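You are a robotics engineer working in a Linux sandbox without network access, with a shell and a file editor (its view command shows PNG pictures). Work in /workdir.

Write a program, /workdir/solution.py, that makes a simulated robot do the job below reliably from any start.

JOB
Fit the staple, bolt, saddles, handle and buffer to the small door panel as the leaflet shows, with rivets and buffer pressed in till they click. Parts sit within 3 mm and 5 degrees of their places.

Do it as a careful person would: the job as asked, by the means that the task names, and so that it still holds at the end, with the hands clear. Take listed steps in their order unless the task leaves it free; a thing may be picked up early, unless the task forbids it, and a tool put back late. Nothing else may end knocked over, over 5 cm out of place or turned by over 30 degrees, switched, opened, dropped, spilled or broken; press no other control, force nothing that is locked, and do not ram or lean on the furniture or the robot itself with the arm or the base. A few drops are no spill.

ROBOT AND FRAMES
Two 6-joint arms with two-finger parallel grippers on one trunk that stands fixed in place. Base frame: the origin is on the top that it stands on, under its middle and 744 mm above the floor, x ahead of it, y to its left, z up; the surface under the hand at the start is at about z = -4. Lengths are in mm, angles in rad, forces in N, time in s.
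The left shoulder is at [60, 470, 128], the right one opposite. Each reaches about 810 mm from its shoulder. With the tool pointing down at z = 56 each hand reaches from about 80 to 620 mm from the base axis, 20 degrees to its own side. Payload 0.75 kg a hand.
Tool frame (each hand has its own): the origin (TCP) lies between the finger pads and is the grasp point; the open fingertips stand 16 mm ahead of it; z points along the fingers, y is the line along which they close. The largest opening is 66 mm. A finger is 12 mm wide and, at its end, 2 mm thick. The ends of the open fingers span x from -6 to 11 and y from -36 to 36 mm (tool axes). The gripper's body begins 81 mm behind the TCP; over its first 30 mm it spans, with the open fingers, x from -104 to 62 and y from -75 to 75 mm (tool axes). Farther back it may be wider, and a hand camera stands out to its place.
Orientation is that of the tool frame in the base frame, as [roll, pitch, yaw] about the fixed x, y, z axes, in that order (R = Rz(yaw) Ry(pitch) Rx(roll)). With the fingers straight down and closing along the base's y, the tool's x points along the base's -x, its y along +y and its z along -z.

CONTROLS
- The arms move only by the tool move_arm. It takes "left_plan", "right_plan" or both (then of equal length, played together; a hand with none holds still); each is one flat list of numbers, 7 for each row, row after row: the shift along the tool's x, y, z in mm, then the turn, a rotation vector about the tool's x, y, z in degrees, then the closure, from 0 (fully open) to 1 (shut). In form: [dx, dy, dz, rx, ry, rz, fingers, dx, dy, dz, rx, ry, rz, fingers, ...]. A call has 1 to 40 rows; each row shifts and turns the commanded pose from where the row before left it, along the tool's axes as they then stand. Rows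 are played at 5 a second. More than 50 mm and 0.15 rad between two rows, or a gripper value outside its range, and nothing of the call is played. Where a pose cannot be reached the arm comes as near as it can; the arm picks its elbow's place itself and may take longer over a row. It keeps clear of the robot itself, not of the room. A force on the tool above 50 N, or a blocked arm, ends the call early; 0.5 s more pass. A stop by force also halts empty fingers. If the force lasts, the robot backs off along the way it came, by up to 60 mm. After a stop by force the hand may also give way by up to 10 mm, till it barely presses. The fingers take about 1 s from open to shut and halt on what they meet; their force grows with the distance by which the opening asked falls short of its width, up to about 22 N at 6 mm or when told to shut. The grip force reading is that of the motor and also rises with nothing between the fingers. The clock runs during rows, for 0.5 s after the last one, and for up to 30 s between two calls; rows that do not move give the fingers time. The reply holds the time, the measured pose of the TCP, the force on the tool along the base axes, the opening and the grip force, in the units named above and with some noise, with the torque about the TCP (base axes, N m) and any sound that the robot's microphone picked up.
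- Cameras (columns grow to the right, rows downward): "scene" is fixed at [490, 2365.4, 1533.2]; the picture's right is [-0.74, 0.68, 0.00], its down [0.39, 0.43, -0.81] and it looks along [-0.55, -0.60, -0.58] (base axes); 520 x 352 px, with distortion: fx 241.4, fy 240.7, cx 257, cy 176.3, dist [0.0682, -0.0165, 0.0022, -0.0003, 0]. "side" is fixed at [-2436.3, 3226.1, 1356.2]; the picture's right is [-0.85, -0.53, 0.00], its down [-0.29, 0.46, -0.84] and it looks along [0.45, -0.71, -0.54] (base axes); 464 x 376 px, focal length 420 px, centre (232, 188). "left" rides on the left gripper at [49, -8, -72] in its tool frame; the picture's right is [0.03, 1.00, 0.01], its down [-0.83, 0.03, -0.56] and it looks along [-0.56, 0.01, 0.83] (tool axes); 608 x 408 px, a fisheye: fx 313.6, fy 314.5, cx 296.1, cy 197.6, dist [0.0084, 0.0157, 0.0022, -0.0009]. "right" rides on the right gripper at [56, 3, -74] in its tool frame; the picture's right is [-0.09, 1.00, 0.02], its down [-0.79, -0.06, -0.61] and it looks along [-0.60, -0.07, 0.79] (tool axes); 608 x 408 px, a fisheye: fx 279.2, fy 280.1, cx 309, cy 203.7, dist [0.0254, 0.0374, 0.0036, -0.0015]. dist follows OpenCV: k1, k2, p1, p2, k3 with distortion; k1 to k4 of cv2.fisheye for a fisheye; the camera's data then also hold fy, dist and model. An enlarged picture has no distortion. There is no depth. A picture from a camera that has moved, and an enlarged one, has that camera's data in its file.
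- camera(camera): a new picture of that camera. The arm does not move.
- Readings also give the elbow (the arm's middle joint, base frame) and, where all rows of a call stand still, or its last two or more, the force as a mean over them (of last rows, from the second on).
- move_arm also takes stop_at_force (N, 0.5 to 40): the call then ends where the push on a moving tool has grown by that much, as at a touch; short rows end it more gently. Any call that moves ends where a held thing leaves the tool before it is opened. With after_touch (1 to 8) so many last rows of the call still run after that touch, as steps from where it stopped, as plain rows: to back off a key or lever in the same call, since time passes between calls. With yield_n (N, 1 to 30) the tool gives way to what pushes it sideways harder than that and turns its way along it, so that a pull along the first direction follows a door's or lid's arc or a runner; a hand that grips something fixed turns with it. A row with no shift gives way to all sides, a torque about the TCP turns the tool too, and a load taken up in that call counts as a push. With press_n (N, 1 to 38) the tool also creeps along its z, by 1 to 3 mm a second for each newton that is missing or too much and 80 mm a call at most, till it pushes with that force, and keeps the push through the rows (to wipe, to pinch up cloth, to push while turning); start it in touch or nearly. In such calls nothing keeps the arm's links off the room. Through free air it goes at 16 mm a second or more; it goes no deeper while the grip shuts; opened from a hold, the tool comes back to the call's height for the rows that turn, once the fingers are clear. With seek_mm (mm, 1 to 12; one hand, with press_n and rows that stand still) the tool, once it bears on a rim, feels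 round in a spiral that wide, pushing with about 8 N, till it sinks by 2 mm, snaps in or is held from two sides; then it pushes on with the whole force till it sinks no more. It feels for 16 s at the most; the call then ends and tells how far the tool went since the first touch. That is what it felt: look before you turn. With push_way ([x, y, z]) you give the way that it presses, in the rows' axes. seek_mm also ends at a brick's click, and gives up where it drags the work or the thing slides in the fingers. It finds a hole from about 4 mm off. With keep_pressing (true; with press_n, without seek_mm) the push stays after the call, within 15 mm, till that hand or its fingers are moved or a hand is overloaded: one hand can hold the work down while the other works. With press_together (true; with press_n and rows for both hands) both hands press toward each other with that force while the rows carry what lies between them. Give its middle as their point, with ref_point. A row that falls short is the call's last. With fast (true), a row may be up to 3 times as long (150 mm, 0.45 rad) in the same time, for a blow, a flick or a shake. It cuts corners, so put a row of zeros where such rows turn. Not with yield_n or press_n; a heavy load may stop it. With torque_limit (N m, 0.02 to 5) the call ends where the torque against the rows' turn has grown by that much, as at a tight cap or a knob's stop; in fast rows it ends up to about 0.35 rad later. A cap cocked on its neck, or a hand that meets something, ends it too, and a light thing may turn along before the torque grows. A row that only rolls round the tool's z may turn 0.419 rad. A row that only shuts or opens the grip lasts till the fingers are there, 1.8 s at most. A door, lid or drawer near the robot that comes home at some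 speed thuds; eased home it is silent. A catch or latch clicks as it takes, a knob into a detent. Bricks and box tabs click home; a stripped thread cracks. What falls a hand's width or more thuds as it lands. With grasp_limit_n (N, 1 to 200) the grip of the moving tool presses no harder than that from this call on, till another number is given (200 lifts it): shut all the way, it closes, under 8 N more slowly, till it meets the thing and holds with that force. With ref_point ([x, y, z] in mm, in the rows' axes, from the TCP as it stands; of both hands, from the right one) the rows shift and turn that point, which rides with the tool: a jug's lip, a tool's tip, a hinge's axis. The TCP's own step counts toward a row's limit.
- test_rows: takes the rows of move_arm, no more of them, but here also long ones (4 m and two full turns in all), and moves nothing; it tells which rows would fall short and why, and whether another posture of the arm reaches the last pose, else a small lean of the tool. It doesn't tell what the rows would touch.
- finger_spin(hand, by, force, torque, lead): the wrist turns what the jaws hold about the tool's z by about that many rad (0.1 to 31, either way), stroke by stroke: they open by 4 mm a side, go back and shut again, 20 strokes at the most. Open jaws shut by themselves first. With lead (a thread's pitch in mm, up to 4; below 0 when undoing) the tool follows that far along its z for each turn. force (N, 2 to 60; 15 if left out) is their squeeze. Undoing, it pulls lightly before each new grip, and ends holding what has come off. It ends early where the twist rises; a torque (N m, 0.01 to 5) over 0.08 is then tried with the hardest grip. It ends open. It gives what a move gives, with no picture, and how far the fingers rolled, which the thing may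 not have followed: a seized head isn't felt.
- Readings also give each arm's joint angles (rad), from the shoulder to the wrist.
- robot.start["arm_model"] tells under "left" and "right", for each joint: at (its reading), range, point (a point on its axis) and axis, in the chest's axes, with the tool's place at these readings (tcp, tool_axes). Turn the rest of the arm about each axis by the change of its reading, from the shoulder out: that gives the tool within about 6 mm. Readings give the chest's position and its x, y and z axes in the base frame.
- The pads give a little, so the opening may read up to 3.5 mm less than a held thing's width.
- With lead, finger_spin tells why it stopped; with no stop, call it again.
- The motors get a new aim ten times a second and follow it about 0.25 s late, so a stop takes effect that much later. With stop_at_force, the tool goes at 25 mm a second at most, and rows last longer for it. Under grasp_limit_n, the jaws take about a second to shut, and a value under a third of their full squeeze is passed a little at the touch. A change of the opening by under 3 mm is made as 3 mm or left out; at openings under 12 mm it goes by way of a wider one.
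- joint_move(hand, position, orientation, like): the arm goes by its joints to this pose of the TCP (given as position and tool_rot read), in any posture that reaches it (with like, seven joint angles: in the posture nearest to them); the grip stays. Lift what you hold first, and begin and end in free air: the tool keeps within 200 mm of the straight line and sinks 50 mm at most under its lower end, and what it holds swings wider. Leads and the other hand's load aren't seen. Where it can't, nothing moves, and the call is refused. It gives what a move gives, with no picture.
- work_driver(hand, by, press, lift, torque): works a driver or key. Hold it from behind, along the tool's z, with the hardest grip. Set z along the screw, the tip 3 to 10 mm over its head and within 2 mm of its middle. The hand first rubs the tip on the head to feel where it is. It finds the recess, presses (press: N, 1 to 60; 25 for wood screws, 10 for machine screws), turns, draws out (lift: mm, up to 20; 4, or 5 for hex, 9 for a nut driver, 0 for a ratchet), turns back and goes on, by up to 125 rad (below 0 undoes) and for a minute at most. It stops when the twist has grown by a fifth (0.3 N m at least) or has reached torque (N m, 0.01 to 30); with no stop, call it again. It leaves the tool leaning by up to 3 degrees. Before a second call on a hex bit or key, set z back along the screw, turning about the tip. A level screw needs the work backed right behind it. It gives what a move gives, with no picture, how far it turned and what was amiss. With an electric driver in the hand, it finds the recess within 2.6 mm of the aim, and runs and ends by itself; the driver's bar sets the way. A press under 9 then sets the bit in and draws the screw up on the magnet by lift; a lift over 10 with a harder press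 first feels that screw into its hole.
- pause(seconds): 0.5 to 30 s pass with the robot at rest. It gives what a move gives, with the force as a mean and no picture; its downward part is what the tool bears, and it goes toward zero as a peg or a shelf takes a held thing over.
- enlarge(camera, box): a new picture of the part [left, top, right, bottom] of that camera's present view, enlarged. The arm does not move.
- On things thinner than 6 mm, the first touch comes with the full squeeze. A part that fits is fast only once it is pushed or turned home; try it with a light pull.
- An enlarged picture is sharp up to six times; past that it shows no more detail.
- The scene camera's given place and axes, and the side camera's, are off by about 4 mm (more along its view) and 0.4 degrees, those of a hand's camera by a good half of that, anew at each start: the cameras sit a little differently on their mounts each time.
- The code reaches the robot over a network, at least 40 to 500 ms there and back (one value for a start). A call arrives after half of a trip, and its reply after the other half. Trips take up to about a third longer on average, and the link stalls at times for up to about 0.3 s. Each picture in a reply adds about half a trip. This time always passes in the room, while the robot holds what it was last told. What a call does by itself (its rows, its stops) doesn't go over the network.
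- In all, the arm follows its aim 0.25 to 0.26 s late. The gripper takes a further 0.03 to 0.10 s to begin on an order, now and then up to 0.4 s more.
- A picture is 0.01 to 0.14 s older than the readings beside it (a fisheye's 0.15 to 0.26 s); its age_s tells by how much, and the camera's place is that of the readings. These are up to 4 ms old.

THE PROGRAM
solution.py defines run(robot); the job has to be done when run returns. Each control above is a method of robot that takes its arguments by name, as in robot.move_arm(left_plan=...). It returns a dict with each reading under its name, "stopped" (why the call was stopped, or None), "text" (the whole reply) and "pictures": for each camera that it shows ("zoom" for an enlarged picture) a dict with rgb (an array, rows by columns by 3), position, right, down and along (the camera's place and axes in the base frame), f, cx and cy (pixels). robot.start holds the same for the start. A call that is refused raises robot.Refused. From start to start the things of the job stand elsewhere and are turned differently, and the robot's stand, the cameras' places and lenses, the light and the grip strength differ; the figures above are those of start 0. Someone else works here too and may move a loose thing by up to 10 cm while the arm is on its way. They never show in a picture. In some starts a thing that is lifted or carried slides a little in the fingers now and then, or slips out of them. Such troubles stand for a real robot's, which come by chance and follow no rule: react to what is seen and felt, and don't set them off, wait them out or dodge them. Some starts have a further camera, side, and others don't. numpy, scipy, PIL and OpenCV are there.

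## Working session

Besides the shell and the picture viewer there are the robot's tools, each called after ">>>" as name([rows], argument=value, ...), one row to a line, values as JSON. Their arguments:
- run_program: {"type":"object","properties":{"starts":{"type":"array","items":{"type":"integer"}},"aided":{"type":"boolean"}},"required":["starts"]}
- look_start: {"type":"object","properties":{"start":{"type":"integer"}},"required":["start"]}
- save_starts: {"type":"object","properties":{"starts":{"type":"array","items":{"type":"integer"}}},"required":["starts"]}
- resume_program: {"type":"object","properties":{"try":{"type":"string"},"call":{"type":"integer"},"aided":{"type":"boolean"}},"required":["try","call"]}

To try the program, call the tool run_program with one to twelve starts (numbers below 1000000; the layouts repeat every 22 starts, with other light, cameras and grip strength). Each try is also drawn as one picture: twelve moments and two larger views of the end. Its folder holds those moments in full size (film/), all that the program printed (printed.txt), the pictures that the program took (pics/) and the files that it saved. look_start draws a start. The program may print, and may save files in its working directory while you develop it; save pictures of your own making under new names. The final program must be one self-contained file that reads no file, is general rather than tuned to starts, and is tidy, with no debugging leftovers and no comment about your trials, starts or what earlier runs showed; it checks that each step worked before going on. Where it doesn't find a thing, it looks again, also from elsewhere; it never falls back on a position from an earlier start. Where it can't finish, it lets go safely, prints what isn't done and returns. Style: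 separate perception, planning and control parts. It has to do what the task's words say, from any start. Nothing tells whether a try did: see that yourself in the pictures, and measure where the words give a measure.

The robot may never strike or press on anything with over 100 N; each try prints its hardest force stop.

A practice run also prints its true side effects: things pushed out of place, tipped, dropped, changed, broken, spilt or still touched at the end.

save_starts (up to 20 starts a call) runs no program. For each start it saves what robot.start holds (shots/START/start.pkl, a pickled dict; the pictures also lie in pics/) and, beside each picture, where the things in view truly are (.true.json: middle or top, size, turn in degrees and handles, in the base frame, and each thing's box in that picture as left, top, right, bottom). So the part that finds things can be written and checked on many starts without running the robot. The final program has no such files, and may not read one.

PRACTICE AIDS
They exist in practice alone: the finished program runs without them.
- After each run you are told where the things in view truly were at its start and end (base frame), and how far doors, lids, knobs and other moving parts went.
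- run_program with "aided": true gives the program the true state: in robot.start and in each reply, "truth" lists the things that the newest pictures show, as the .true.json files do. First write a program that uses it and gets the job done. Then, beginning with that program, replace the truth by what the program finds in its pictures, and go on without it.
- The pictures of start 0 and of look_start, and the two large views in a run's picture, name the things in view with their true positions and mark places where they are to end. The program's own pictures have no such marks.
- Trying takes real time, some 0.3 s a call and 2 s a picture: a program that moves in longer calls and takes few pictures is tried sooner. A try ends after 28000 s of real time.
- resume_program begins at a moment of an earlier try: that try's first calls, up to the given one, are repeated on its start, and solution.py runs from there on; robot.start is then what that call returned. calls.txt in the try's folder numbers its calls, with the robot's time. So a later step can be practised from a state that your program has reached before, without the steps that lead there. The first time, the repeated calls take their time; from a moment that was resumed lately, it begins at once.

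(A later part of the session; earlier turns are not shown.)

```bash
cd /workdir && cat src/20_camera.py src/30_recognition.py
```

```text
# ======================================================================================
# Perception: pictures and calibration
# ======================================================================================

class Photo:
    """An enlarged picture of a hand's camera, with the arm's readings at that time."""

    def __init__(self, picture, side, q, width, calibration):
        self.rgb, self.f = picture["rgb"], picture["f"]
        self.centre = np.array([picture["cx"], picture["cy"]]) - 0.5
        self.side, self.q, self.width = side, q, width
        self._streaks = {}
        self.locate(calibration)

    def locate(self, calibration):
        self.tool = calibration.tool(self.side, self.q)
        self.camera = self.tool @ calibration.mount(self.side)
        self.eye = self.camera[:3, 3]

    def project(self, points):
        local = (points - self.eye) @ self.camera[:3, :3]
        return self.centre + self.f * local[..., :2] / np.maximum(local[..., 2:], 1.0)

    def cast(self, pixels, height):
        """Where the rays through these pixels meet a level plane."""
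        flat = (np.asarray(pixels, float) - self.centre) / self.f
        rays = np.concatenate([flat, np.ones(flat.shape[:-1] + (1,))], -1) @ self.camera[:3, :3].T
        return self.eye + rays * ((height - self.eye[2]) / np.minimum(rays[..., 2], -1e-3))[..., None]

    def inside(self, pixels, border=2):
        return ((pixels > border) & (pixels < np.array(self.rgb.shape[1::-1]) - 1 - border)).all(-1)

    def density(self, point):
        """Pixels per mm at a point."""
        return self.f / max((point - self.eye) @ self.camera[:3, 2], 1.0)

    def sample(self, image, pixels):
        cells = np.clip(np.round(pixels), 0, np.array(image.shape[1::-1]) - 1).astype(int)
        return image[cells[..., 1], cells[..., 0]]

    def shows(self, points):
        pixels = self.project(points)
        return self.inside(pixels) & (self.sample(self.hidden, pixels) == 0)

    def cover(self, pieces, frame):
        """Mask of the pixels that a shape covers."""
        mask = np.zeros(self.rgb.shape[:2], np.uint8)
        for piece in pieces:
            pixels = np.clip(self.project(apply(frame, piece)), -9000, 9000)
            cv2.fillConvexPoly(mask, cv2.convexHull(np.round(pixels).astype(np.int32)), 1)
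        return mask

    @cached_property
    def hidden(self):
        """Mask of the hand's own fingers."""
        fingers = [(piece + [0, self.width / 2, 0]) * [1, sign, 1] for piece in chain(FINGER) for sign in (-1, 1)]
        return cv2.dilate(self.cover(fingers, self.tool), disc(3 + self.f / 130))

    @cached_property
    def tone(self):
        return cv2.GaussianBlur(self.rgb.astype(np.float32), (0, 0), 0.8)

    @cached_property
    def grain(self):
        """Strength of the edges that the camera's noise alone makes."""
        tone = (self.tone[:-4:8] + self.tone[2:-2:8] + self.tone[4::8]) / 3
        return 0.1 + np.median(norm(tone[:, 4:-2] - tone[:, 2:-4] - (tone[:, 6:] - tone[:, :-6]) / 3))

    def streaks(self, shrink):
        """For eight directions, how clear an edge across it passes near each pixel of a shrunk picture."""
        if shrink not in self._streaks:
            small = cv2.resize(self.tone, None, fx=1 / shrink, fy=1 / shrink, interpolation=cv2.INTER_AREA)
            small = np.log(small + 20)
            small = 2.5 * small - 1.5 * small.mean(2, keepdims=True)
            slope = (cv2.Sobel(small, -1, 1, 0) + 1j * cv2.Sobel(small, -1, 0, 1)) / 8
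            doubled = (slope ** 2).sum(2)
            clear, heading = abs(doubled) / (abs(doubled) + 0.06 ** 2), np.angle(doubled)
            maps = np.array([cv2.dilate(clear * np.exp(3 * np.cos(heading - k * np.pi / 4) - 3), np.ones((3, 3)))
                             for k in range(8)])
            maps[:, [0, -1]] = maps[:, :, [0, -1]] = 0.2
            self._streaks[shrink] = maps
        return self._streaks[shrink]


def disc(radius):
    return cv2.getStructuringElement(cv2.MORPH_ELLIPSE, (2 * int(radius) + 1,) * 2)


def stated_camera(picture):
    axes = np.array([picture["right"], picture["down"], picture["along"]]).T
    return pose(Rotation.from_matrix(axes).as_matrix(), picture["position"])


def stated_tool(reply, side):
    return pose(Rotation.from_euler("xyz", reply[side + "_tool_rot"]).as_matrix(), reply[side + "_position"])


def dark_dots(photo, darkness=0.5):
    """Centres of the small dark spots that lie on an even background: holes and screw heads."""
    grey = cv2.GaussianBlur(photo.rgb.astype(np.float32).mean(2), (0, 0), 0.6)
    ground = cv2.morphologyEx(cv2.GaussianBlur(grey, (0, 0), 1.5), cv2.MORPH_CLOSE, np.ones((41, 41)))
    count, labels, stats, _ = cv2.connectedComponentsWithStats((grey < darkness * ground).astype(np.uint8))
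    dots = []
    for label in range(1, count):
        x, y, w, h, area = stats[label]
        corners = np.array([[x, y], [x + w, y + h]])
        if area < max(8, 0.5 * w * h) or max(w, h) > 3 * min(w, h) or not photo.inside(corners, 5).all():
            continue
        window = np.s_[y - 4:y + h + 4, x - 4:x + w + 4]
        patch, core = grey[window], (labels[window] == label).astype(np.uint8)
        near = cv2.dilate(core, np.ones((5, 5))) > 0
        ring = patch[(cv2.dilate(core, np.ones((7, 7))) > 0) & ~near]
        bright, dark = np.median(ring), patch[core > 0].min()
        if ring.std() > 0.16 * bright or dark > (darkness + 0.1) * bright:
            continue
        weight = np.clip(((bright - patch) / (bright - dark) - 0.2) / 0.4, 0, 1) * near
        dots.append(np.array(ndimage.center_of_mass(weight))[::-1] + [x - 4, y - 4])
    return np.reshape(dots, (-1, 2))


def match_pattern(points, pattern, tolerance, stretch):
    """Finds a flat pattern among points, at any turn and within a stretch of its size.

    Gives the indices of the matched pattern points and of their partners.
    """
    seen, model = points[:, :2] @ [1, 1j], pattern[:, :2] @ [1, 1j]
    best, nothing = 0.0, np.zeros(0, int)
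    found = nothing, nothing
    first, second = np.nonzero(~np.eye(len(seen), dtype=bool))
    for a, b in itertools.combinations(range(len(model)), 2):
        ratio = (seen[first] - seen[second]) / (model[a] - model[b])
        keep = abs(abs(ratio) - 1) < stretch
        if not keep.any():
            continue
        laid = seen[first[keep], None] + ratio[keep, None] * (model - model[a])
        gaps = abs(laid[:, :, None] - seen)
        score = np.clip(1 - (gaps.min(2) / tolerance) ** 2, 0, 1).sum(1)
        if score.max() > best:
            best, gap = score.max(), gaps[score.argmax()]
            hit = np.nonzero(gap.min(1) < tolerance)[0]
            found = hit, gap.argmin(1)[hit]
    return found


def lay_pattern(pattern, points):
    """Level pose and size factor that lay a flat pattern on its points."""
    seen, model = points[:, :2] @ [1, 1j], pattern[:, :2] @ [1, 1j]
    ratio, origin = np.polyfit(model, seen, 1)
    return pose(turn(2, np.angle(ratio)), [origin.real, origin.imag, points[:, 2].mean()]), abs(ratio)


class Calibration:
    """Where the tools and cameras truly are, and the panel's pose and size, from views of its holes."""

    # Spread of each arm's errors: joint zeros, base shift, base tilt, camera shift, camera turn, flex.
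    ARM_SPREAD = np.array([.025, .01, .01, .05, .05, .05, 3, 3, 3, .008, .008,
                           2.5, 2.5, 4, .004, .004, .003, .002, .002])
    # Spread of the panel's x, y, z, yaw and size factor about their first estimate.
    PANEL_SPREAD = np.array([50, 50, 30, 0.2, 0.1])

    def __init__(self, start):
        self.arms = {side: Kinematics(start, side) for side in SIDES}
        self.mounts = {side: invert(stated_tool(start, side)) @ stated_camera(start["pictures"][side])
                       for side in SIDES}
        self.errors = {side: np.zeros(len(self.ARM_SPREAD)) for side in SIDES}
        self.placing = None
        self.sightings = []

    @property
    def panel(self):
        return pose(turn(2, self.placing[3]), self.placing[:3])

    @property
    def scale(self):
        return self.placing[4]

    @property
    def holes(self):
        return apply(self.panel, PANEL_HOLES * self.scale)

    def base(self, side):
        error = self.errors[side]
        return nudged(pose(), np.append(error[6:11], 0), self.arms[side].shoulder)

    def mount(self, side):
        return self.mounts[side] @ from_twist(self.errors[side][11:17])

    def offsets(self, side, q):
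        error = self.errors[side]
        offsets = np.zeros_like(q) + error[:6]
        offsets[..., 1] += error[17] * (np.sin(q[..., 1]) + 0.6 * np.sin(q[..., 1] + q[..., 2]))
        offsets[..., 2] += error[18] * np.sin(q[..., 1] + q[..., 2])
        return offsets

    def tool(self, side, q):
        """True tool pose(s) at these joint readings."""
        return self.base(side) @ self.arms[side].forward(q + self.offsets(side, q))

    def joints(self, side, tool):
        """Joint readings at which the tool truly has these pose(s)."""
        q = self.arms[side].inverse(invert(self.base(side)) @ tool)
        return q - self.offsets(side, q)

    def views(self, side):
        return sum(photo.side == side for photo, _, _ in self.sightings)

    def learn(self, photo):
        """Takes in the panel's holes that a photo shows; tells whether there were enough."""
        dots = dark_dots(photo)
        if len(dots) < 4:
            return False
        if self.views(photo.side) < 3:
            scale, height = (1.0, PANEL_TOP - 5) if self.placing is None else (self.scale, self.placing[2])
            spots = photo.cast(dots, height)
            holes, partners = match_pattern(spots, PANEL_HOLES * scale, 13, 0.2)
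            if len(holes) < 6:
                return False
            _, flat = cv2.findHomography(PANEL_HOLES[holes, :2], dots[partners], cv2.RANSAC, 1.0)
            holes, partners = holes[flat[:, 0] > 0], partners[flat[:, 0] > 0]
            if len(holes) < 6:
                return False
            if self.placing is None:
                frame, _ = lay_pattern(PANEL_HOLES[holes], spots[partners])
                self.placing = np.array([*frame[:3, 3], to_twist(frame)[5], 1.0])
        else:
            gaps = norm(self.holes[:, None] - photo.cast(dots, self.placing[2]))
            holes = np.nonzero(gaps.min(1) < 9)[0]
            partners = gaps.argmin(1)[holes]
            if len(holes) < 4:
                return False
        self.sightings.append((photo, holes, dots[partners]))
        self._solve()
        return True

    def _solve(self):
        """Adjusts all errors at once. Each view's own reading noise is allowed for by weighting."""
        first = self.placing.copy()
        weights = []
        for photo, holes, _ in self.sightings:
            points = self.holes[holes]
            noise = [(photo.project(apply(nudged(pose(), step, photo.eye), points)) - photo.project(points)).ravel()
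                     for step in np.diag([0.13] * 3 + [4e-4] * 3)]
            spread = np.transpose(noise) @ noise + 0.15 ** 2 * np.eye(2 * len(holes))
            weights.append(np.linalg.inv(np.linalg.cholesky(spread)))

        def residuals(x):
            self.placing = first + x[:5] * self.PANEL_SPREAD
            self.errors = dict(zip(SIDES, x[5:].reshape(2, -1) * self.ARM_SPREAD))
            parts, points = [x], self.holes
            for (photo, holes, pixels), weight in zip(self.sightings, weights):
                photo.locate(self)
                parts.append(weight @ (photo.project(points[holes]) - pixels).ravel())
            return np.concatenate(parts)

        x = np.concatenate([np.zeros(5)] + [self.errors[side] / self.ARM_SPREAD for side in SIDES])
        x = least_squares(residuals, x, method="lm", max_nfev=6 * len(x)).x
        residuals(least_squares(residuals, x, loss="soft_l1", f_scale=3, max_nfev=4).x)
# ======================================================================================
# Perception: finding parts by colour and fitting their outlines to edges
# ======================================================================================

@dataclass(eq=False)
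class Sighting:
    """A part as one or more photos show it. Support is the share of its outline that lies on edges."""
    kind: Kind
    pose: np.ndarray
    support: float
    shown: float

    @property
    def middle(self):
        return apply(self.pose, self.kind.middle)


def outline(photo, kind, frame, count):
    """Points on the visible outline of a part, their pixels and normals, and the share that is in view."""
    below = apply(invert(frame), photo.eye)[2] < 0
    loops = [loop - below * kind.PLATE * kind.scale * UP for loop in kind.sheets + kind.rims]
    shapes = kind.solids + loops
    corners = apply(frame, np.vstack(shapes))
    pixels = np.clip(photo.project(corners), -9000, 9000).astype(np.float32)
    firsts = np.cumsum([0] + [len(shape) for shape in shapes])
    hulls = [cv2.convexHull(pixels[a:b], returnPoints=False)[:, 0] + a for a, b in zip(firsts, firsts[1:])]
    body = np.zeros(photo.rgb.shape[:2], np.uint8)
    for hull in hulls[:len(kind.pieces)]:
        cv2.fillConvexPoly(body, np.round(16 * pixels[hull]).astype(np.int32), 1, shift=4)
    tails, heads = np.concatenate(hulls), np.concatenate([np.append(hull[1:], hull[0]) for hull in hulls])
    strokes = pixels[heads] - pixels[tails]
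    run = np.append(0, np.cumsum(norm(strokes) + 1e-6))
    share, stroke = np.modf(np.interp((np.arange(3 * count) + 0.5) * run[-1] / (3 * count), run, range(len(run))))
    stroke = stroke.astype(int)
    points = corners[tails[stroke]] + share[:, None] * (corners[heads] - corners[tails])[stroke]
    normals, pixels = unit(strokes[stroke, ::-1] * [1, -1]), photo.project(points)
    free = (photo.sample(body, pixels + 1.7 * normals) == 0) | (tails[stroke] >= firsts[len(kind.pieces)])
    inside = photo.inside(pixels, 5)
    seen = np.nonzero(free & inside & (photo.sample(photo.hidden, pixels) == 0))[0]
    shown = inside.mean() * len(seen) / max((free & inside).sum(), 1)
    seen = seen[np.linspace(0, len(seen) - 1, min(count, len(seen))).astype(int)]
    return points[seen], pixels[seen], normals[seen], shown


def edges_across(photo, pixels, normals, reach):
    """Offsets and strengths (0 to 1) of the clearest edges on short lines across an outline."""
    steps = np.arange(-reach - 4, reach + 5)
    lines = (pixels[:, None] + normals[:, None] * steps[:, None]).astype(np.float32)
    along = (normals[:, None, ::-1] * [1, -1]).astype(np.float32)
    tones = sum(cv2.remap(photo.tone, lines + k * along, None, cv2.INTER_LINEAR, borderMode=cv2.BORDER_REPLICATE)
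                for k in (-2, 0, 2)) / 3
    jump = norm(tones[:, 4:-2] - tones[:, 2:-4] - (tones[:, 6:] - tones[:, :-6]) / 3)
    before, here, after = jump[:, :-2], jump[:, 1:-1], jump[:, 2:]
    peaks = here * ((here > before) & (here >= after))
    offsets = steps[4:-4] + (peaks > 0) * 0.5 * (before - after) / np.minimum(before + after - 2 * here, -1e-6)
    best = np.argsort(-peaks, 1)[:, :4]
    peaks, offsets = np.take_along_axis(peaks, best, 1), np.take_along_axis(offsets, best, 1)
    return offsets, peaks ** 2 / (peaks ** 2 + (4 * photo.grain) ** 2 + 0.1 * peaks[:, :1] ** 2)


def refine(photos, kind, guess, spread, slack=1.5, expected=None, pivot=None, axes=np.eye(3)):
    """Draws a part's pose onto the edges in the photos, from up to about twice the slack (mm) away.

    The spread tells how far it may shift along, and turn about, the axes through the pivot.
    """
    expected = guess if expected is None else expected
    pivot = apply(expected, kind.middle) if pivot is None else pivot
    stiffness = np.kron(np.eye(2), axes.T) / np.array(spread)[:, None]
    frame = guess
    for tolerance in np.geomspace(slack, 0.1, 12):
        strayed = stiffness @ to_twist(shifted(frame, -pivot) @ invert(shifted(expected, -pivot)))
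        rows, gaps, support, shown = [stiffness], [-strayed], [], []
        for photo in photos:
            points, pixels, normals, share = outline(photo, kind, frame, 160)
            if len(points) < 12:
                continue
            width = np.clip(tolerance * photo.density(pivot), 0.9, 20)
            offsets, strengths = edges_across(photo, pixels, normals, int(3 * width) + 2)
            weights = strengths * np.exp(-0.5 * (offsets / width) ** 2)
            total = weights.sum(1)
            trust = np.sqrt(total / (total + 0.2) * 60 * share / len(points)) / width
            pull = np.column_stack([photo.f * normals, ((photo.centre - pixels) * normals).sum(1)])
            pull = pull @ photo.camera[:3, :3].T / ((points - photo.eye) @ photo.camera[:3, 2])[:, None]
            rows.append(trust[:, None] * np.hstack([pull, np.cross(points - pivot, pull)]))
            gaps.append(trust * (weights * offsets).sum(1) / (total + 1e-9))
            support.append(weights.max(1).mean())
            shown.append(share)
        if not shown:
            return Sighting(kind, guess, 0.0, 0.0)
        frame = nudged(frame, np.linalg.lstsq(np.vstack(rows), np.concatenate(gaps), rcond=None)[0], pivot)
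    return Sighting(kind, frame, np.average(support, weights=shown), max(shown))


def best_guesses(photo, kind, frames, shifts, step, count):
    """Of all the poses, each with all the shifts, those whose outline runs along most edges."""
    shrink = max(1, round(step * photo.density(frames[0, :3, 3]) / 2))
    streaks = photo.streaks(shrink)
    moves = (shifts @ photo.camera[:3, :3]).astype(np.float32)

    def score(points, bins, moves):
        local = points[:, None] + moves
        scaled = local[..., :2] * (np.float32(photo.f / shrink) / np.maximum(local[..., 2:], 1))
        cells = np.clip(scaled + np.float32((photo.centre + 0.5) / shrink), 0, streaks.shape[1] - 1).astype(int)
        return streaks[bins[:, None], cells[..., 1], cells[..., 0]].mean(0)

    guesses = []
    for frame in frames:
        points, _, normals, shown = outline(photo, kind, frame, 72)
        if len(points) < 24:
            continue
        points = apply(invert(photo.camera), points).astype(np.float32)
        bins = np.round(np.arctan2(normals[:, 1], normals[:, 0]) * 8 / np.pi).astype(int) % 8
        likely = np.argsort(-score(points[::4], bins[::4], moves))[:40]
        scores = score(points, bins, moves[likely]) * min(1, 0.4 + shown)
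        guesses.append((scores.max(), shifted(frame, shifts[likely[scores.argmax()]])))
    return sorted(guesses, key=lambda guess: -guess[0])[:count]


def guess_lying(photo, kind, spot, reach, count=4):
    """Likely poses of a part that lies within reach of a spot on a level surface."""
    step = np.clip(kind.radius / 25, 1.0, 3.0)
    around = np.pi if kind.turns == 2 else 2 * np.pi
    rotations = turn(2, np.arange(0, around, 2.2 * step / kind.radius)) @ kind.lying
    span = np.arange(-reach, reach + step, 1.2 * step)
    shifts = block(span, span, 0)
    return best_guesses(photo, kind, kind.resting(rotations, spot), shifts[norm(shifts) <= reach], step, count)


def lying_spread(kind):
    """How far a lying part may be off a guess; the long bolt may rest aslant on something."""
    return (20, 20, 8, 0.2, 0.1, 0.3) if kind.name == "bolt" else (20, 20, 0.5, 0.02, 0.02, 0.5)


def tint(rgb, table):
    """For each material, how clearly (above 0) colours differ from the table's in its way."""
    red, green, blue = np.moveaxis(np.log((rgb + 8) / (table + 8)), -1, 0)
    return {"steel": np.minimum(blue - red - 0.13, blue - 0.25),
            "black": np.minimum(blue - red - 0.13, -red - 0.4),
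            "red": red - green - 0.25,
            "brass": np.minimum((red + green) / 2 - blue + np.maximum(green - 0.15, 0), green - red + 0.35) - 0.05}


def has_its_colour(photo, sighting, table):
    body = (photo.cover(sighting.kind.pieces, sighting.pose) > 0) & (photo.hidden == 0)
    return body.any() and np.mean(tint(photo.tone[body], table)[sighting.kind.colour] > 0) > 0.45


def coloured_spots(photo, table, density):
    """Pixels in the middle of part-sized patches of each material's colour."""
    tints, spots = tint(photo.tone, table), []
    for colour in ("steel", "black", "red"):
        mask = ((tints[colour] > 0) & (photo.hidden == 0)).astype(np.uint8)
        mask = cv2.morphologyEx(mask, cv2.MORPH_CLOSE, disc(1.5 * density))
        wide = cv2.distanceTransform(mask, cv2.DIST_L2, 3) > 22 * density
        mask &= cv2.distanceTransform((~wide).astype(np.uint8), cv2.DIST_L2, 3) > 33 * density
        mask = cv2.morphologyEx(mask, cv2.MORPH_OPEN, disc(2.2 * density))
        mask = cv2.morphologyEx(mask, cv2.MORPH_CLOSE, disc(7 * density))
        _, _, stats, centres = cv2.connectedComponentsWithStats(mask)
        spots += [(colour, centre) for centre, area in zip(centres[1:], stats[1:, 4])
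                  if area > (80 if colour == "red" else 250) * density ** 2]
    ground = cv2.medianBlur(photo.rgb, 2 * int(15 * density) + 1).astype(np.float32)
    shine = np.clip(np.minimum(tints["brass"], tint(photo.tone, ground)["brass"]), 0, 0.3) * (photo.hidden == 0)
    shine = cv2.GaussianBlur(shine, (0, 0), 5 * density) * (5 * density) ** 2
    xx, xy, yy = (cv2.Sobel(shine, -1, 2 - k, k) / 4 for k in range(3))
    bump = -(xx + yy) / 2 - 1.2 * np.hypot((xx - yy) / 2, xy)
    rows, columns = np.nonzero((bump > 0.002) & (bump == cv2.dilate(bump, disc(9 * density))))
    return spots + [("brass", np.array([columns[k], rows[k]], float)) for k in np.argsort(-bump[rows, columns])]
```

```bash
cd /workdir && cat src/40_bench.py src/50_planning.py
```

```text
# ======================================================================================
# Perception: what stands and lies on the bench
# ======================================================================================

class Relief:
    """Height of the obstacles over the bench, in cells of 1 mm, widened by three margins."""
    CORNER = np.array([-250, -700])
    MARGINS = (1, 4, 10)

    def __init__(self, level, pieces):
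        heights = np.full((1400, 1100), level, np.float32)
        for piece in sorted(pieces, key=lambda piece: piece[:, 2].max()):
            hull = cv2.convexHull(np.round(16 * (piece[:, :2] - self.CORNER)).astype(np.int32))
            cv2.fillConvexPoly(heights, hull, piece[:, 2].max(), shift=4)
        self.maps = {margin: cv2.dilate(heights, disc(margin)) for margin in self.MARGINS}

    def height(self, points, margin):
        x, y = (np.clip(points[..., k] - self.CORNER[k] + 0.5, 0, size - 1).astype(np.int32)
                for k, size in enumerate((1100, 1400)))
        return self.maps[margin][y, x]

    def clearance(self, points, margin):
        """How far rows of points stay above everything within the margin."""
        return (points[..., 2] - self.height(points, margin)).min(-1)

    def hides(self, points, eye):
        slope = (eye - points) / np.maximum((eye - points)[..., 2:], 1.0)
        return self.clearance(points[..., None, :] + slope[..., None, :] * [[8], [16], [24]], 1) < 0


class Bench:
    """The table with its fixed things, the loose parts and the parts that are in their seats."""

    def __init__(self, calibration):
        self.panel, self.scale = calibration.panel, calibration.scale
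        self.level = self.panel[2, 3] - PANEL_TOP * self.scale
        self.kinds = catalogue(self.scale)
        self.shoulders = np.array([calibration.arms[side].shoulder for side in SIDES])
        self.overviews = [photo for photo, _, _ in calibration.sightings]
        self.furniture = {kind: None for kind in furniture(self.scale)}
        self.leaflet = None
        self.loose, self.fitted = [], {}
        self.wood = {side: self._table_colour(side) for side in SIDES}

    def _table_colour(self, side):
        around = block(np.arange(-300, 301, 8), np.arange(-280, 100, 8), -PANEL_TOP)
        around = apply(self.panel, self.scale * around[(abs(around[:, 0]) > 190) | (around[:, 1] < -175)])
        return np.median(np.vstack([photo.sample(photo.tone, photo.project(around[photo.shows(around)]))
                                    for photo in self.overviews if photo.side == side]), 0)

    def seat_pose(self, seat):
        return self.panel @ pose(turn(2, seat.yaw), self.scale * np.array(seat.position))

    def missing(self):
        """The kinds of which fewer parts are known than the job needs."""
        known = [part.kind for part in self.loose + list(self.fitted.values())]
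        return [kind for name, kind in self.kinds.items() if known.count(kind) < sum(s.name == name for s in SEATS)]

    def on_panel(self, points, border=0):
        local = apply(invert(self.panel), points)[..., :2]
        low, high = self.scale * PANEL_IN_JIG[0][[0, -1], :2]
        return ((local > low + border) & (local < high - border)).all(-1)

    def ground(self, point):
        """The spot on the panel or the table under a point."""
        return np.append(point[:2], self.panel[2, 3] if self.on_panel(point) else self.level)

    def wall_gap(self, points):
        """How far points keep from where walls may be: beside the arms' feet and behind the leaflet."""
        local = (points - self.panel[:3, 3]) @ self.panel[:3, :2]
        right, left = apply(invert(self.panel), self.shoulders)[:, 0]
        front = 110 if self.leaflet is None else apply(invert(self.panel), self.leaflet[0][:3, 3])[1]
        return np.minimum(np.minimum(right + 105 - local[..., 0], local[..., 0] - left + 160), front + 180 - local[..., 1])

    def relief(self, without=None):
        pieces = [apply(self.panel, self.scale * piece) for piece in PANEL_IN_JIG]
        pieces += [ring(52, 900) - [50, 0, 0]] + [ring(78, 70) + shoulder for shoulder in self.shoulders]
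        frame, width = self.leaflet or (self.panel @ pose(None, self.scale * np.array([0, 100, -PANEL_TOP])), 700)
        pieces += [apply(frame, block((-width / 2, width / 2), (depth, 0.48 * width), 1.4 * depth + 12))
                   for depth in np.arange(-2, 0.48 * width, 4)]
        for thing in self.loose + list(self.fitted.values()) + list(self.furniture.values()):
            if thing is not None and thing is not without:
                pieces += [apply(thing.pose, piece) for piece in thing.kind.pieces]
        return Relief(self.level, pieces)

    def find_furniture(self, photo):
        """Looks for the rack and the stand, which stand square to the panel."""
        spot = photo.cast(np.array(photo.rgb.shape[:2]) / 2, self.level)
        span = np.arange(-270, 271, 3.0)
        shifts = block(span, span, 0)
        shifts = shifts[photo.shows(spot + shifts) & ~self.on_panel(spot + shifts, -40)]
        for kind, known in self.furniture.items():
            if not len(shifts) or (known and known.support * known.shown > 0.6):
                continue
            frames = kind.resting(self.panel[:3, :3] @ turn(2, np.arange(-4, 5, 2) * DEG), spot + shifts.mean(0))
            for _, guess in best_guesses(photo, kind, frames, shifts - shifts.mean(0), 3, 3):
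                seen = refine([photo], kind, guess, (20, 20, 1, 0.005, 0.005, 0.05), 3)
                if seen.support > 0.55 and seen.support * seen.shown > (known.support * known.shown if known else 0.36):
                    self.furniture[kind] = known = seen

    def find_leaflet(self):
        """Finds the leaflet's lower edge: a long step from wood to paper beyond the panel."""
        along, away = np.arange(-440, 441, 5.0), np.arange(95, 330, 2.0)
        floor = shifted(self.panel, -PANEL_TOP * self.scale * UP)
        cells = apply(floor, block(along, away, 0))
        votes, views = np.zeros(len(cells)), np.zeros(len(cells))
        for photo in self.overviews:
            shown = photo.shows(cells) & ~self.on_panel(photo.cast(photo.project(cells), self.panel[2, 3]), -3)
            pale = tint(photo.sample(photo.tone, photo.project(cells)), self.wood[photo.side])["steel"] > 0
            votes, views = votes + (shown & pale), views + shown
        paper = ((votes + 0.005) / (views + 0.01)).reshape(len(along), -1)
        best = 25
        for slant in np.arange(-9, 9.1, 0.5) * DEG:
            rows = np.arange(len(away)) + np.round(along * np.tan(slant) / 2).astype(int)[:, None]
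            sheared = np.take_along_axis(paper, np.clip(rows, 0, len(away) - 1), 1)
            step = np.clip(2 * (sheared[:, 4:] - sheared[:, :-4]) - 1, 0, 1)
            row = step.sum(0).argmax()
            if step[:, row].sum() > best:
                best = step[:, row].sum()
                runs, count = ndimage.label(sheared[:, row + 3:row + 6].mean(1) > 0.35)
                run = along[runs == 1 + ndimage.sum(step[:, row], runs, range(1, count + 1)).argmax()]
                middle = (run.mean(), away[row + 2] + run.mean() * np.tan(slant), 0)
                self.leaflet = floor @ pose(turn(2, slant), middle), np.ptp(run) + 8

    def suspects(self, photo):
        """Rough sightings, in an overview, of parts that are not known yet."""
        relief, wood = self.relief(), self.wood[photo.side]
        density = photo.density(photo.cast(np.array(photo.rgb.shape[:2]) / 2, self.level))
        found = []
        for colour, pixel in coloured_spots(photo, wood, np.clip(density, 0.8, 3)):
            spot = photo.cast(pixel, self.panel[2, 3] + 4) - 4 * UP
            if not self.on_panel(spot):
                spot = photo.cast(pixel, self.level + 4) - 4 * UP
            elif colour == "steel":
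                continue
            if relief.height(spot, 1) > spot[2] + 35 or self.wall_gap(spot) < -20 or spot[0] < -90:
                continue
            if any(covers(photo, part, pixel) for part in found + self.loose + list(self.fitted.values())):
                continue
            seen = self.identify(photo, [kind for kind in self.missing() if kind.colour == colour], spot, 0.4)
            if seen and seen.support > 0.38 and relief.clearance(apply(seen.pose, seen.kind.points), 1) > -20:
                found.append(seen)
        return sorted(found, key=lambda seen: -seen.support)

    def identify(self, photo, kinds, spot, stray):
        """The best fitting part of these kinds that lies near a spot, if any is likely."""
        sightings = [refine([photo], kind, guess, lying_spread(kind), 0.5 + kind.radius / 30)
                     for kind in kinds for score, guess in guess_lying(photo, kind, spot, 7 + stray * kind.radius)
                     if score > 0.55]
        sightings = [seen for seen in sightings if has_its_colour(photo, seen, self.wood[photo.side])]
        return max(sightings, key=lambda seen: seen.support + 0.2 * (seen.kind.name == "bolt"), default=None)


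def covers(photo, part, pixel):
    """Whether a part appears at a pixel, or within a few mm of it."""
    near = 4 * photo.density(part.middle)
    if norm(photo.project(part.middle) - pixel) > (1 + part.kind.radius / 3) * near:
        return False
    return photo.sample(photo.cover(part.kind.pieces, part.pose), pixel + lathe((near / 2, 0), (near, 0))[:, :2]).any()
# ======================================================================================
# Planning
# ======================================================================================

HOVER = 40.0


@dataclass
class Move:
    """One carry of a part: to its seat, or to a spot from which it can be gripped anew."""
    side: str
    grip: Grip
    target: np.ndarray
    final: bool


def distance_to_link(points, first, last):
    """Distance of rows of points from the line between two joints."""
    link, points = (last - first)[..., None, :], points - first[..., None, :]
    share = np.clip((points * link).sum(-1) / (link * link).sum(-1), 0, 1)
    return norm(points - share[..., None] * link).min(-1)


class Planner:
    """Chooses grips, viewpoints and paths. Without a bench it only knows to stay high."""

    def __init__(self, calibration, bench=None, without=None):
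        self.calibration, self.bench = calibration, bench
        self.relief = bench.relief(without) if bench else Relief(
            40, [block((x, 850), (-700, 700), 1.4 * (x - 380)) for x in range(400, 700, 10)])

    def parked(self, side):
        sign = self.calibration.arms[side].sign
        return self.calibration.arms[side].inverse(pose(turn(2, sign * np.pi / 2) @ turn(1, np.pi - 0.4),
                                                        [300, -sign * 390, 230]))

    def body_gaps(self, side, q, load=None):
        """How far the hand's body and the arm stay above things, and how far from walls and the robot."""
        arm = self.calibration.arms[side]
        elbow, wrist, _, tool = arm.frames(q + self.calibration.offsets(side, q))
        points = apply(self.calibration.tool(side, q), HAND)
        forearm = wrist[:, None] + np.linspace(0, 0.7, 8)[:, None] * (elbow - wrist)[:, None] - 65 * UP
        above = self.relief.clearance(np.concatenate([points, forearm], 1), 10)
        outer = HAND[norm(HAND[:, :2]) > 55][::2]
        outer = apply(tool, outer if load is None else np.vstack([outer, load]))
        gaps = [distance_to_link(outer, elbow, wrist) - 36, distance_to_link(outer, arm.shoulder, elbow) - 60,
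                290 - (arm.sign * outer[..., 1]).max(-1)]
        if self.bench:
            corner = arm.shoulder + 300 * (turn(2, arm.sign * q[:, 0]) @ turn(1, q[:, 1]))[..., 2]
            gaps += [self.bench.wall_gap(points).min(-1), self.bench.wall_gap(corner) - 25]
        return above, np.min(gaps, 0)

    def costs(self, side, tools, fingers):
        """How awkward tool poses are, when they are approached from above; infinite if impossible."""
        arm = self.calibration.arms[side]
        q, over = self.calibration.joints(side, np.array([tools, shifted(tools, HOVER * UP)]))
        slack = np.minimum(arm.slack(q), arm.slack(over))
        costs = np.full(len(tools), np.inf)
        able = np.nonzero((slack > 0.03) & (abs(q - over).max(1) < 0.6) & (tools[:, 2, 2] < -0.45))[0]
        if len(able):
            above, beside = self.body_gaps(side, q[able])
            tips = apply(tools[able], fingers)
            clear = (above > 5) & (beside > 0) & (self.relief.clearance(tips, 1) > -1.2)
            costs[able] = np.where(clear, 0, np.inf) + (
                1.5 * (self.relief.clearance(tips, 4) < -1.2) + 3 * np.exp(-abs(above) / 12) + np.exp(-abs(beside) / 10)
                + 2 * np.exp(-slack[able] / 0.15) + 3 * (1 + tools[able, 2, 2]))
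        return costs

    def hold_costs(self, kind, frames):
        """Cost of holding a part in each pose (rows) with each hand and grip (columns)."""
        return np.transpose([grip.cost / 2 + self.costs(side, frames @ grip.tool, finger_points(grip.width, grip.opening))
                             for side in SIDES for grip in kind.grips])

    def stopovers(self, kind, count=400):
        """Poses in which a part could lie free on the table."""
        x, y, yaw = grid(np.arange(100, 541, 20), np.arange(-460, 461, 20), np.arange(0, 360, 15) * DEG)
        spots = np.column_stack([x, y, np.full(len(x), self.bench.level)])
        order = np.random.default_rng(0).permutation(len(x))[:15 * count]
        frames = kind.resting(turn(2, yaw[order]) @ kind.lying, spots[order])
        points = np.concatenate([apply(frames, kind.probes), spots[order, None] + lathe((12, 0), (26, 0))], 1)
        free = self.relief.height(points, 10).max(1) < self.bench.level + 1
        free &= abs(points[:, :, None, :2] - self.bench.shoulders[:, :2]).max(-1).min((1, 2)) > 115
        return frames[free & (points[..., 0].min(1) > 20)][:count]

    def next_move(self, part, seat):
        """The first carry of the cheapest way to a seat's pose."""
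        kind = part.kind
        targets = seat @ kind.symmetries
        taking, leaving = self.hold_costs(kind, part.pose[None])[0], self.hold_costs(kind, targets)
        if (taking + leaving).min() > 11:
            stops = self.stopovers(kind)
            holding, onward = self.hold_costs(kind, stops), leaving
            for _ in range(3):
                onward = np.vstack([leaving, holding + 4 + (holding + onward.min(0)).min(1, keepdims=True)])
            targets, leaving = np.vstack([targets, stops]), onward
        total = taking + leaving
        if not np.isfinite(total.min()):
            raise Setback(f"no way to grip the {kind.name} was found")
        target, side, grip = np.unravel_index(total.argmin(), (len(targets), len(SIDES), len(kind.grips)))
        self.cost = total.min()
        return Move(SIDES[side], kind.grips[grip], targets[target], target < kind.turns)

    def viewpoints(self, side, targets, distance, yaw, pitch, roll=0.0):
        """Joint angles that aim the camera at targets, and which of them are free."""
        rotation = turn(2, yaw) @ turn(1, np.pi - pitch) @ turn(0, roll)
        sight = self.calibration.mount(side)[:3, 3] + distance * turn(1, -0.3)[:, 2]
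        tools = pose(rotation, targets - rotation @ sight)
        q = self.calibration.joints(side, tools)
        above, beside = self.body_gaps(side, q)
        above = np.minimum(above, self.relief.clearance(apply(tools, finger_points(0, 66)[::5]), 10))
        return q, (self.calibration.arms[side].slack(q) > 0.05) & (above > 35) & (beside > 10)

    def viewpoint(self, side, target, distance, *wanted):
        """The free view of a target that is nearest to a wanted yaw, pitch and roll (degrees), if any."""
        angles = grid(np.arange(-180, 180, 15), np.arange(-30, 61, 10), np.arange(-30, 31, 15))
        q, free = self.viewpoints(side, target, distance, *(DEG * angle for angle in angles))
        off = abs((np.transpose(angles) - wanted + 180) % 360 - 180) @ [0.4, 1, 1]
        return q[free][off[free].argmin()] if free.any() else None

    def route(self, side, start, goal, width, load=None):
        """Joint waypoints to a goal, as low as is safe for the hand and the points of its load."""
        arm = self.calibration.arms[side]
        carried = finger_points(width, width)[::2]
        carried = carried if load is None else np.vstack([carried, load])

        def raised(q, height):
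            lifted = arm.inverse(shifted(arm.forward(q), height * UP))
            return np.append(np.clip(lifted, arm.low, arm.high)[:3], q[3:])

        def drawn_in(q):
            return np.array([q[0], -0.1, 1.55, 0, 1.5, q[5]])

        def margin(path):
            q = np.vstack([np.linspace(a, b, int(abs(a - b).max() / 0.03) + 2) for a, b in zip([start] + path, path)])
            above, beside = self.body_gaps(side, q, load)
            above = np.minimum(above, self.relief.clearance(apply(self.calibration.tool(side, q), carried), 10))
            steps = np.arange(len(q))
            needed = np.minimum(np.minimum(above[0] + steps, above[-1] + steps[::-1]) - 4, 20)
            return min((above - needed).min(), beside.min() - min(beside[0], beside[-1], 4) + 4)

        paths = [[goal]] + [[raised(start, height), raised(goal, height), goal] for height in (30, 70, 130)]
        middle = drawn_in((start + goal) / 2)
        vias = ([middle], [drawn_in(start), drawn_in(goal)],
                *([np.r_[heading, middle[1:5], q[5]] for q in (start, goal)] for heading in (0.3, 1.0)))
        paths += [[raised(start, 50), *via, raised(goal, 50), goal] for via in vias]
        margins = []
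        for path in paths:
            margins.append(margin(path))
            if margins[-1] >= 0:
                break
        if max(margins) < -14:
            raise Setback("no clear path was found")
        return paths[np.argmax(margins)]


class Lookout:
    """Chooses overviews so that the places that matter most, and were seen least, come into view."""

    def __init__(self, planner):
        self.planner, bench = planner, planner.bench
        cells = block(np.arange(-50, 631, 20), np.arange(-560, 561, 20), bench.level)
        cells[:, 2] = planner.relief.height(cells, 1)
        self.cells = cells[(cells[:, 2] < bench.level + 40) & (bench.wall_gap(cells) > 0)] + 2 * UP
        self.interest = np.exp(-(norm((self.cells[:, :2] - [290, -40]) / [290, 520])) ** 4)
        x, y, yaw, pitch = grid(np.arange(60, 541, 96), np.arange(-450, 451, 100), np.arange(0, 360, 45), (-12, 12))
        targets = np.column_stack([x, y, np.full(len(x), bench.level)])
        self.views, sights = [], []
        for side in SIDES:
            sample = next(photo for photo in bench.overviews if photo.side == side)
            q, free = planner.viewpoints(side, targets, 320, yaw * DEG, pitch * DEG)
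            self.views += [(side, joints) for joints in q[free]]
            sights += [self.sight(sample, tool) for tool in planner.calibration.tool(side, q[free])]
        self.sights = np.array(sights)

    def sight(self, photo, tool):
        """How well (0 to 1) such a photo would show each cell, if taken from this tool pose."""
        eye = apply(tool @ invert(photo.tool), photo.eye)
        shown = photo.shows(apply(photo.tool @ invert(tool), self.cells + ring(14)[::8, None])).all(0)
        steep = np.clip(4 * unit(eye - self.cells)[:, 2] - 2.4, 0, 1) * (norm(eye - self.cells) < 480)
        return steep * (shown & ~self.planner.relief.hides(self.cells, eye))

    def note(self, photo):
        self.interest *= 1 - 0.9 * self.sight(photo, photo.tool)

    def attend(self, point, radius, weight):
        """Makes the cells round a point matter as much as so many unseen ones."""
        bell = np.exp(-(norm(self.cells[:, :2] - point[:2]) / radius) ** 2)
        self.interest += weight * bell / max(bell.sum(), 1.0)

    def next_view(self, side, q):
        effort = [abs(joints - q).max() if other == side else 8 for other, joints in self.views]
        best = np.argmax(self.sights @ self.interest / np.add(effort, 8))
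        self.sights[best] = 0
        return self.views[best]
```

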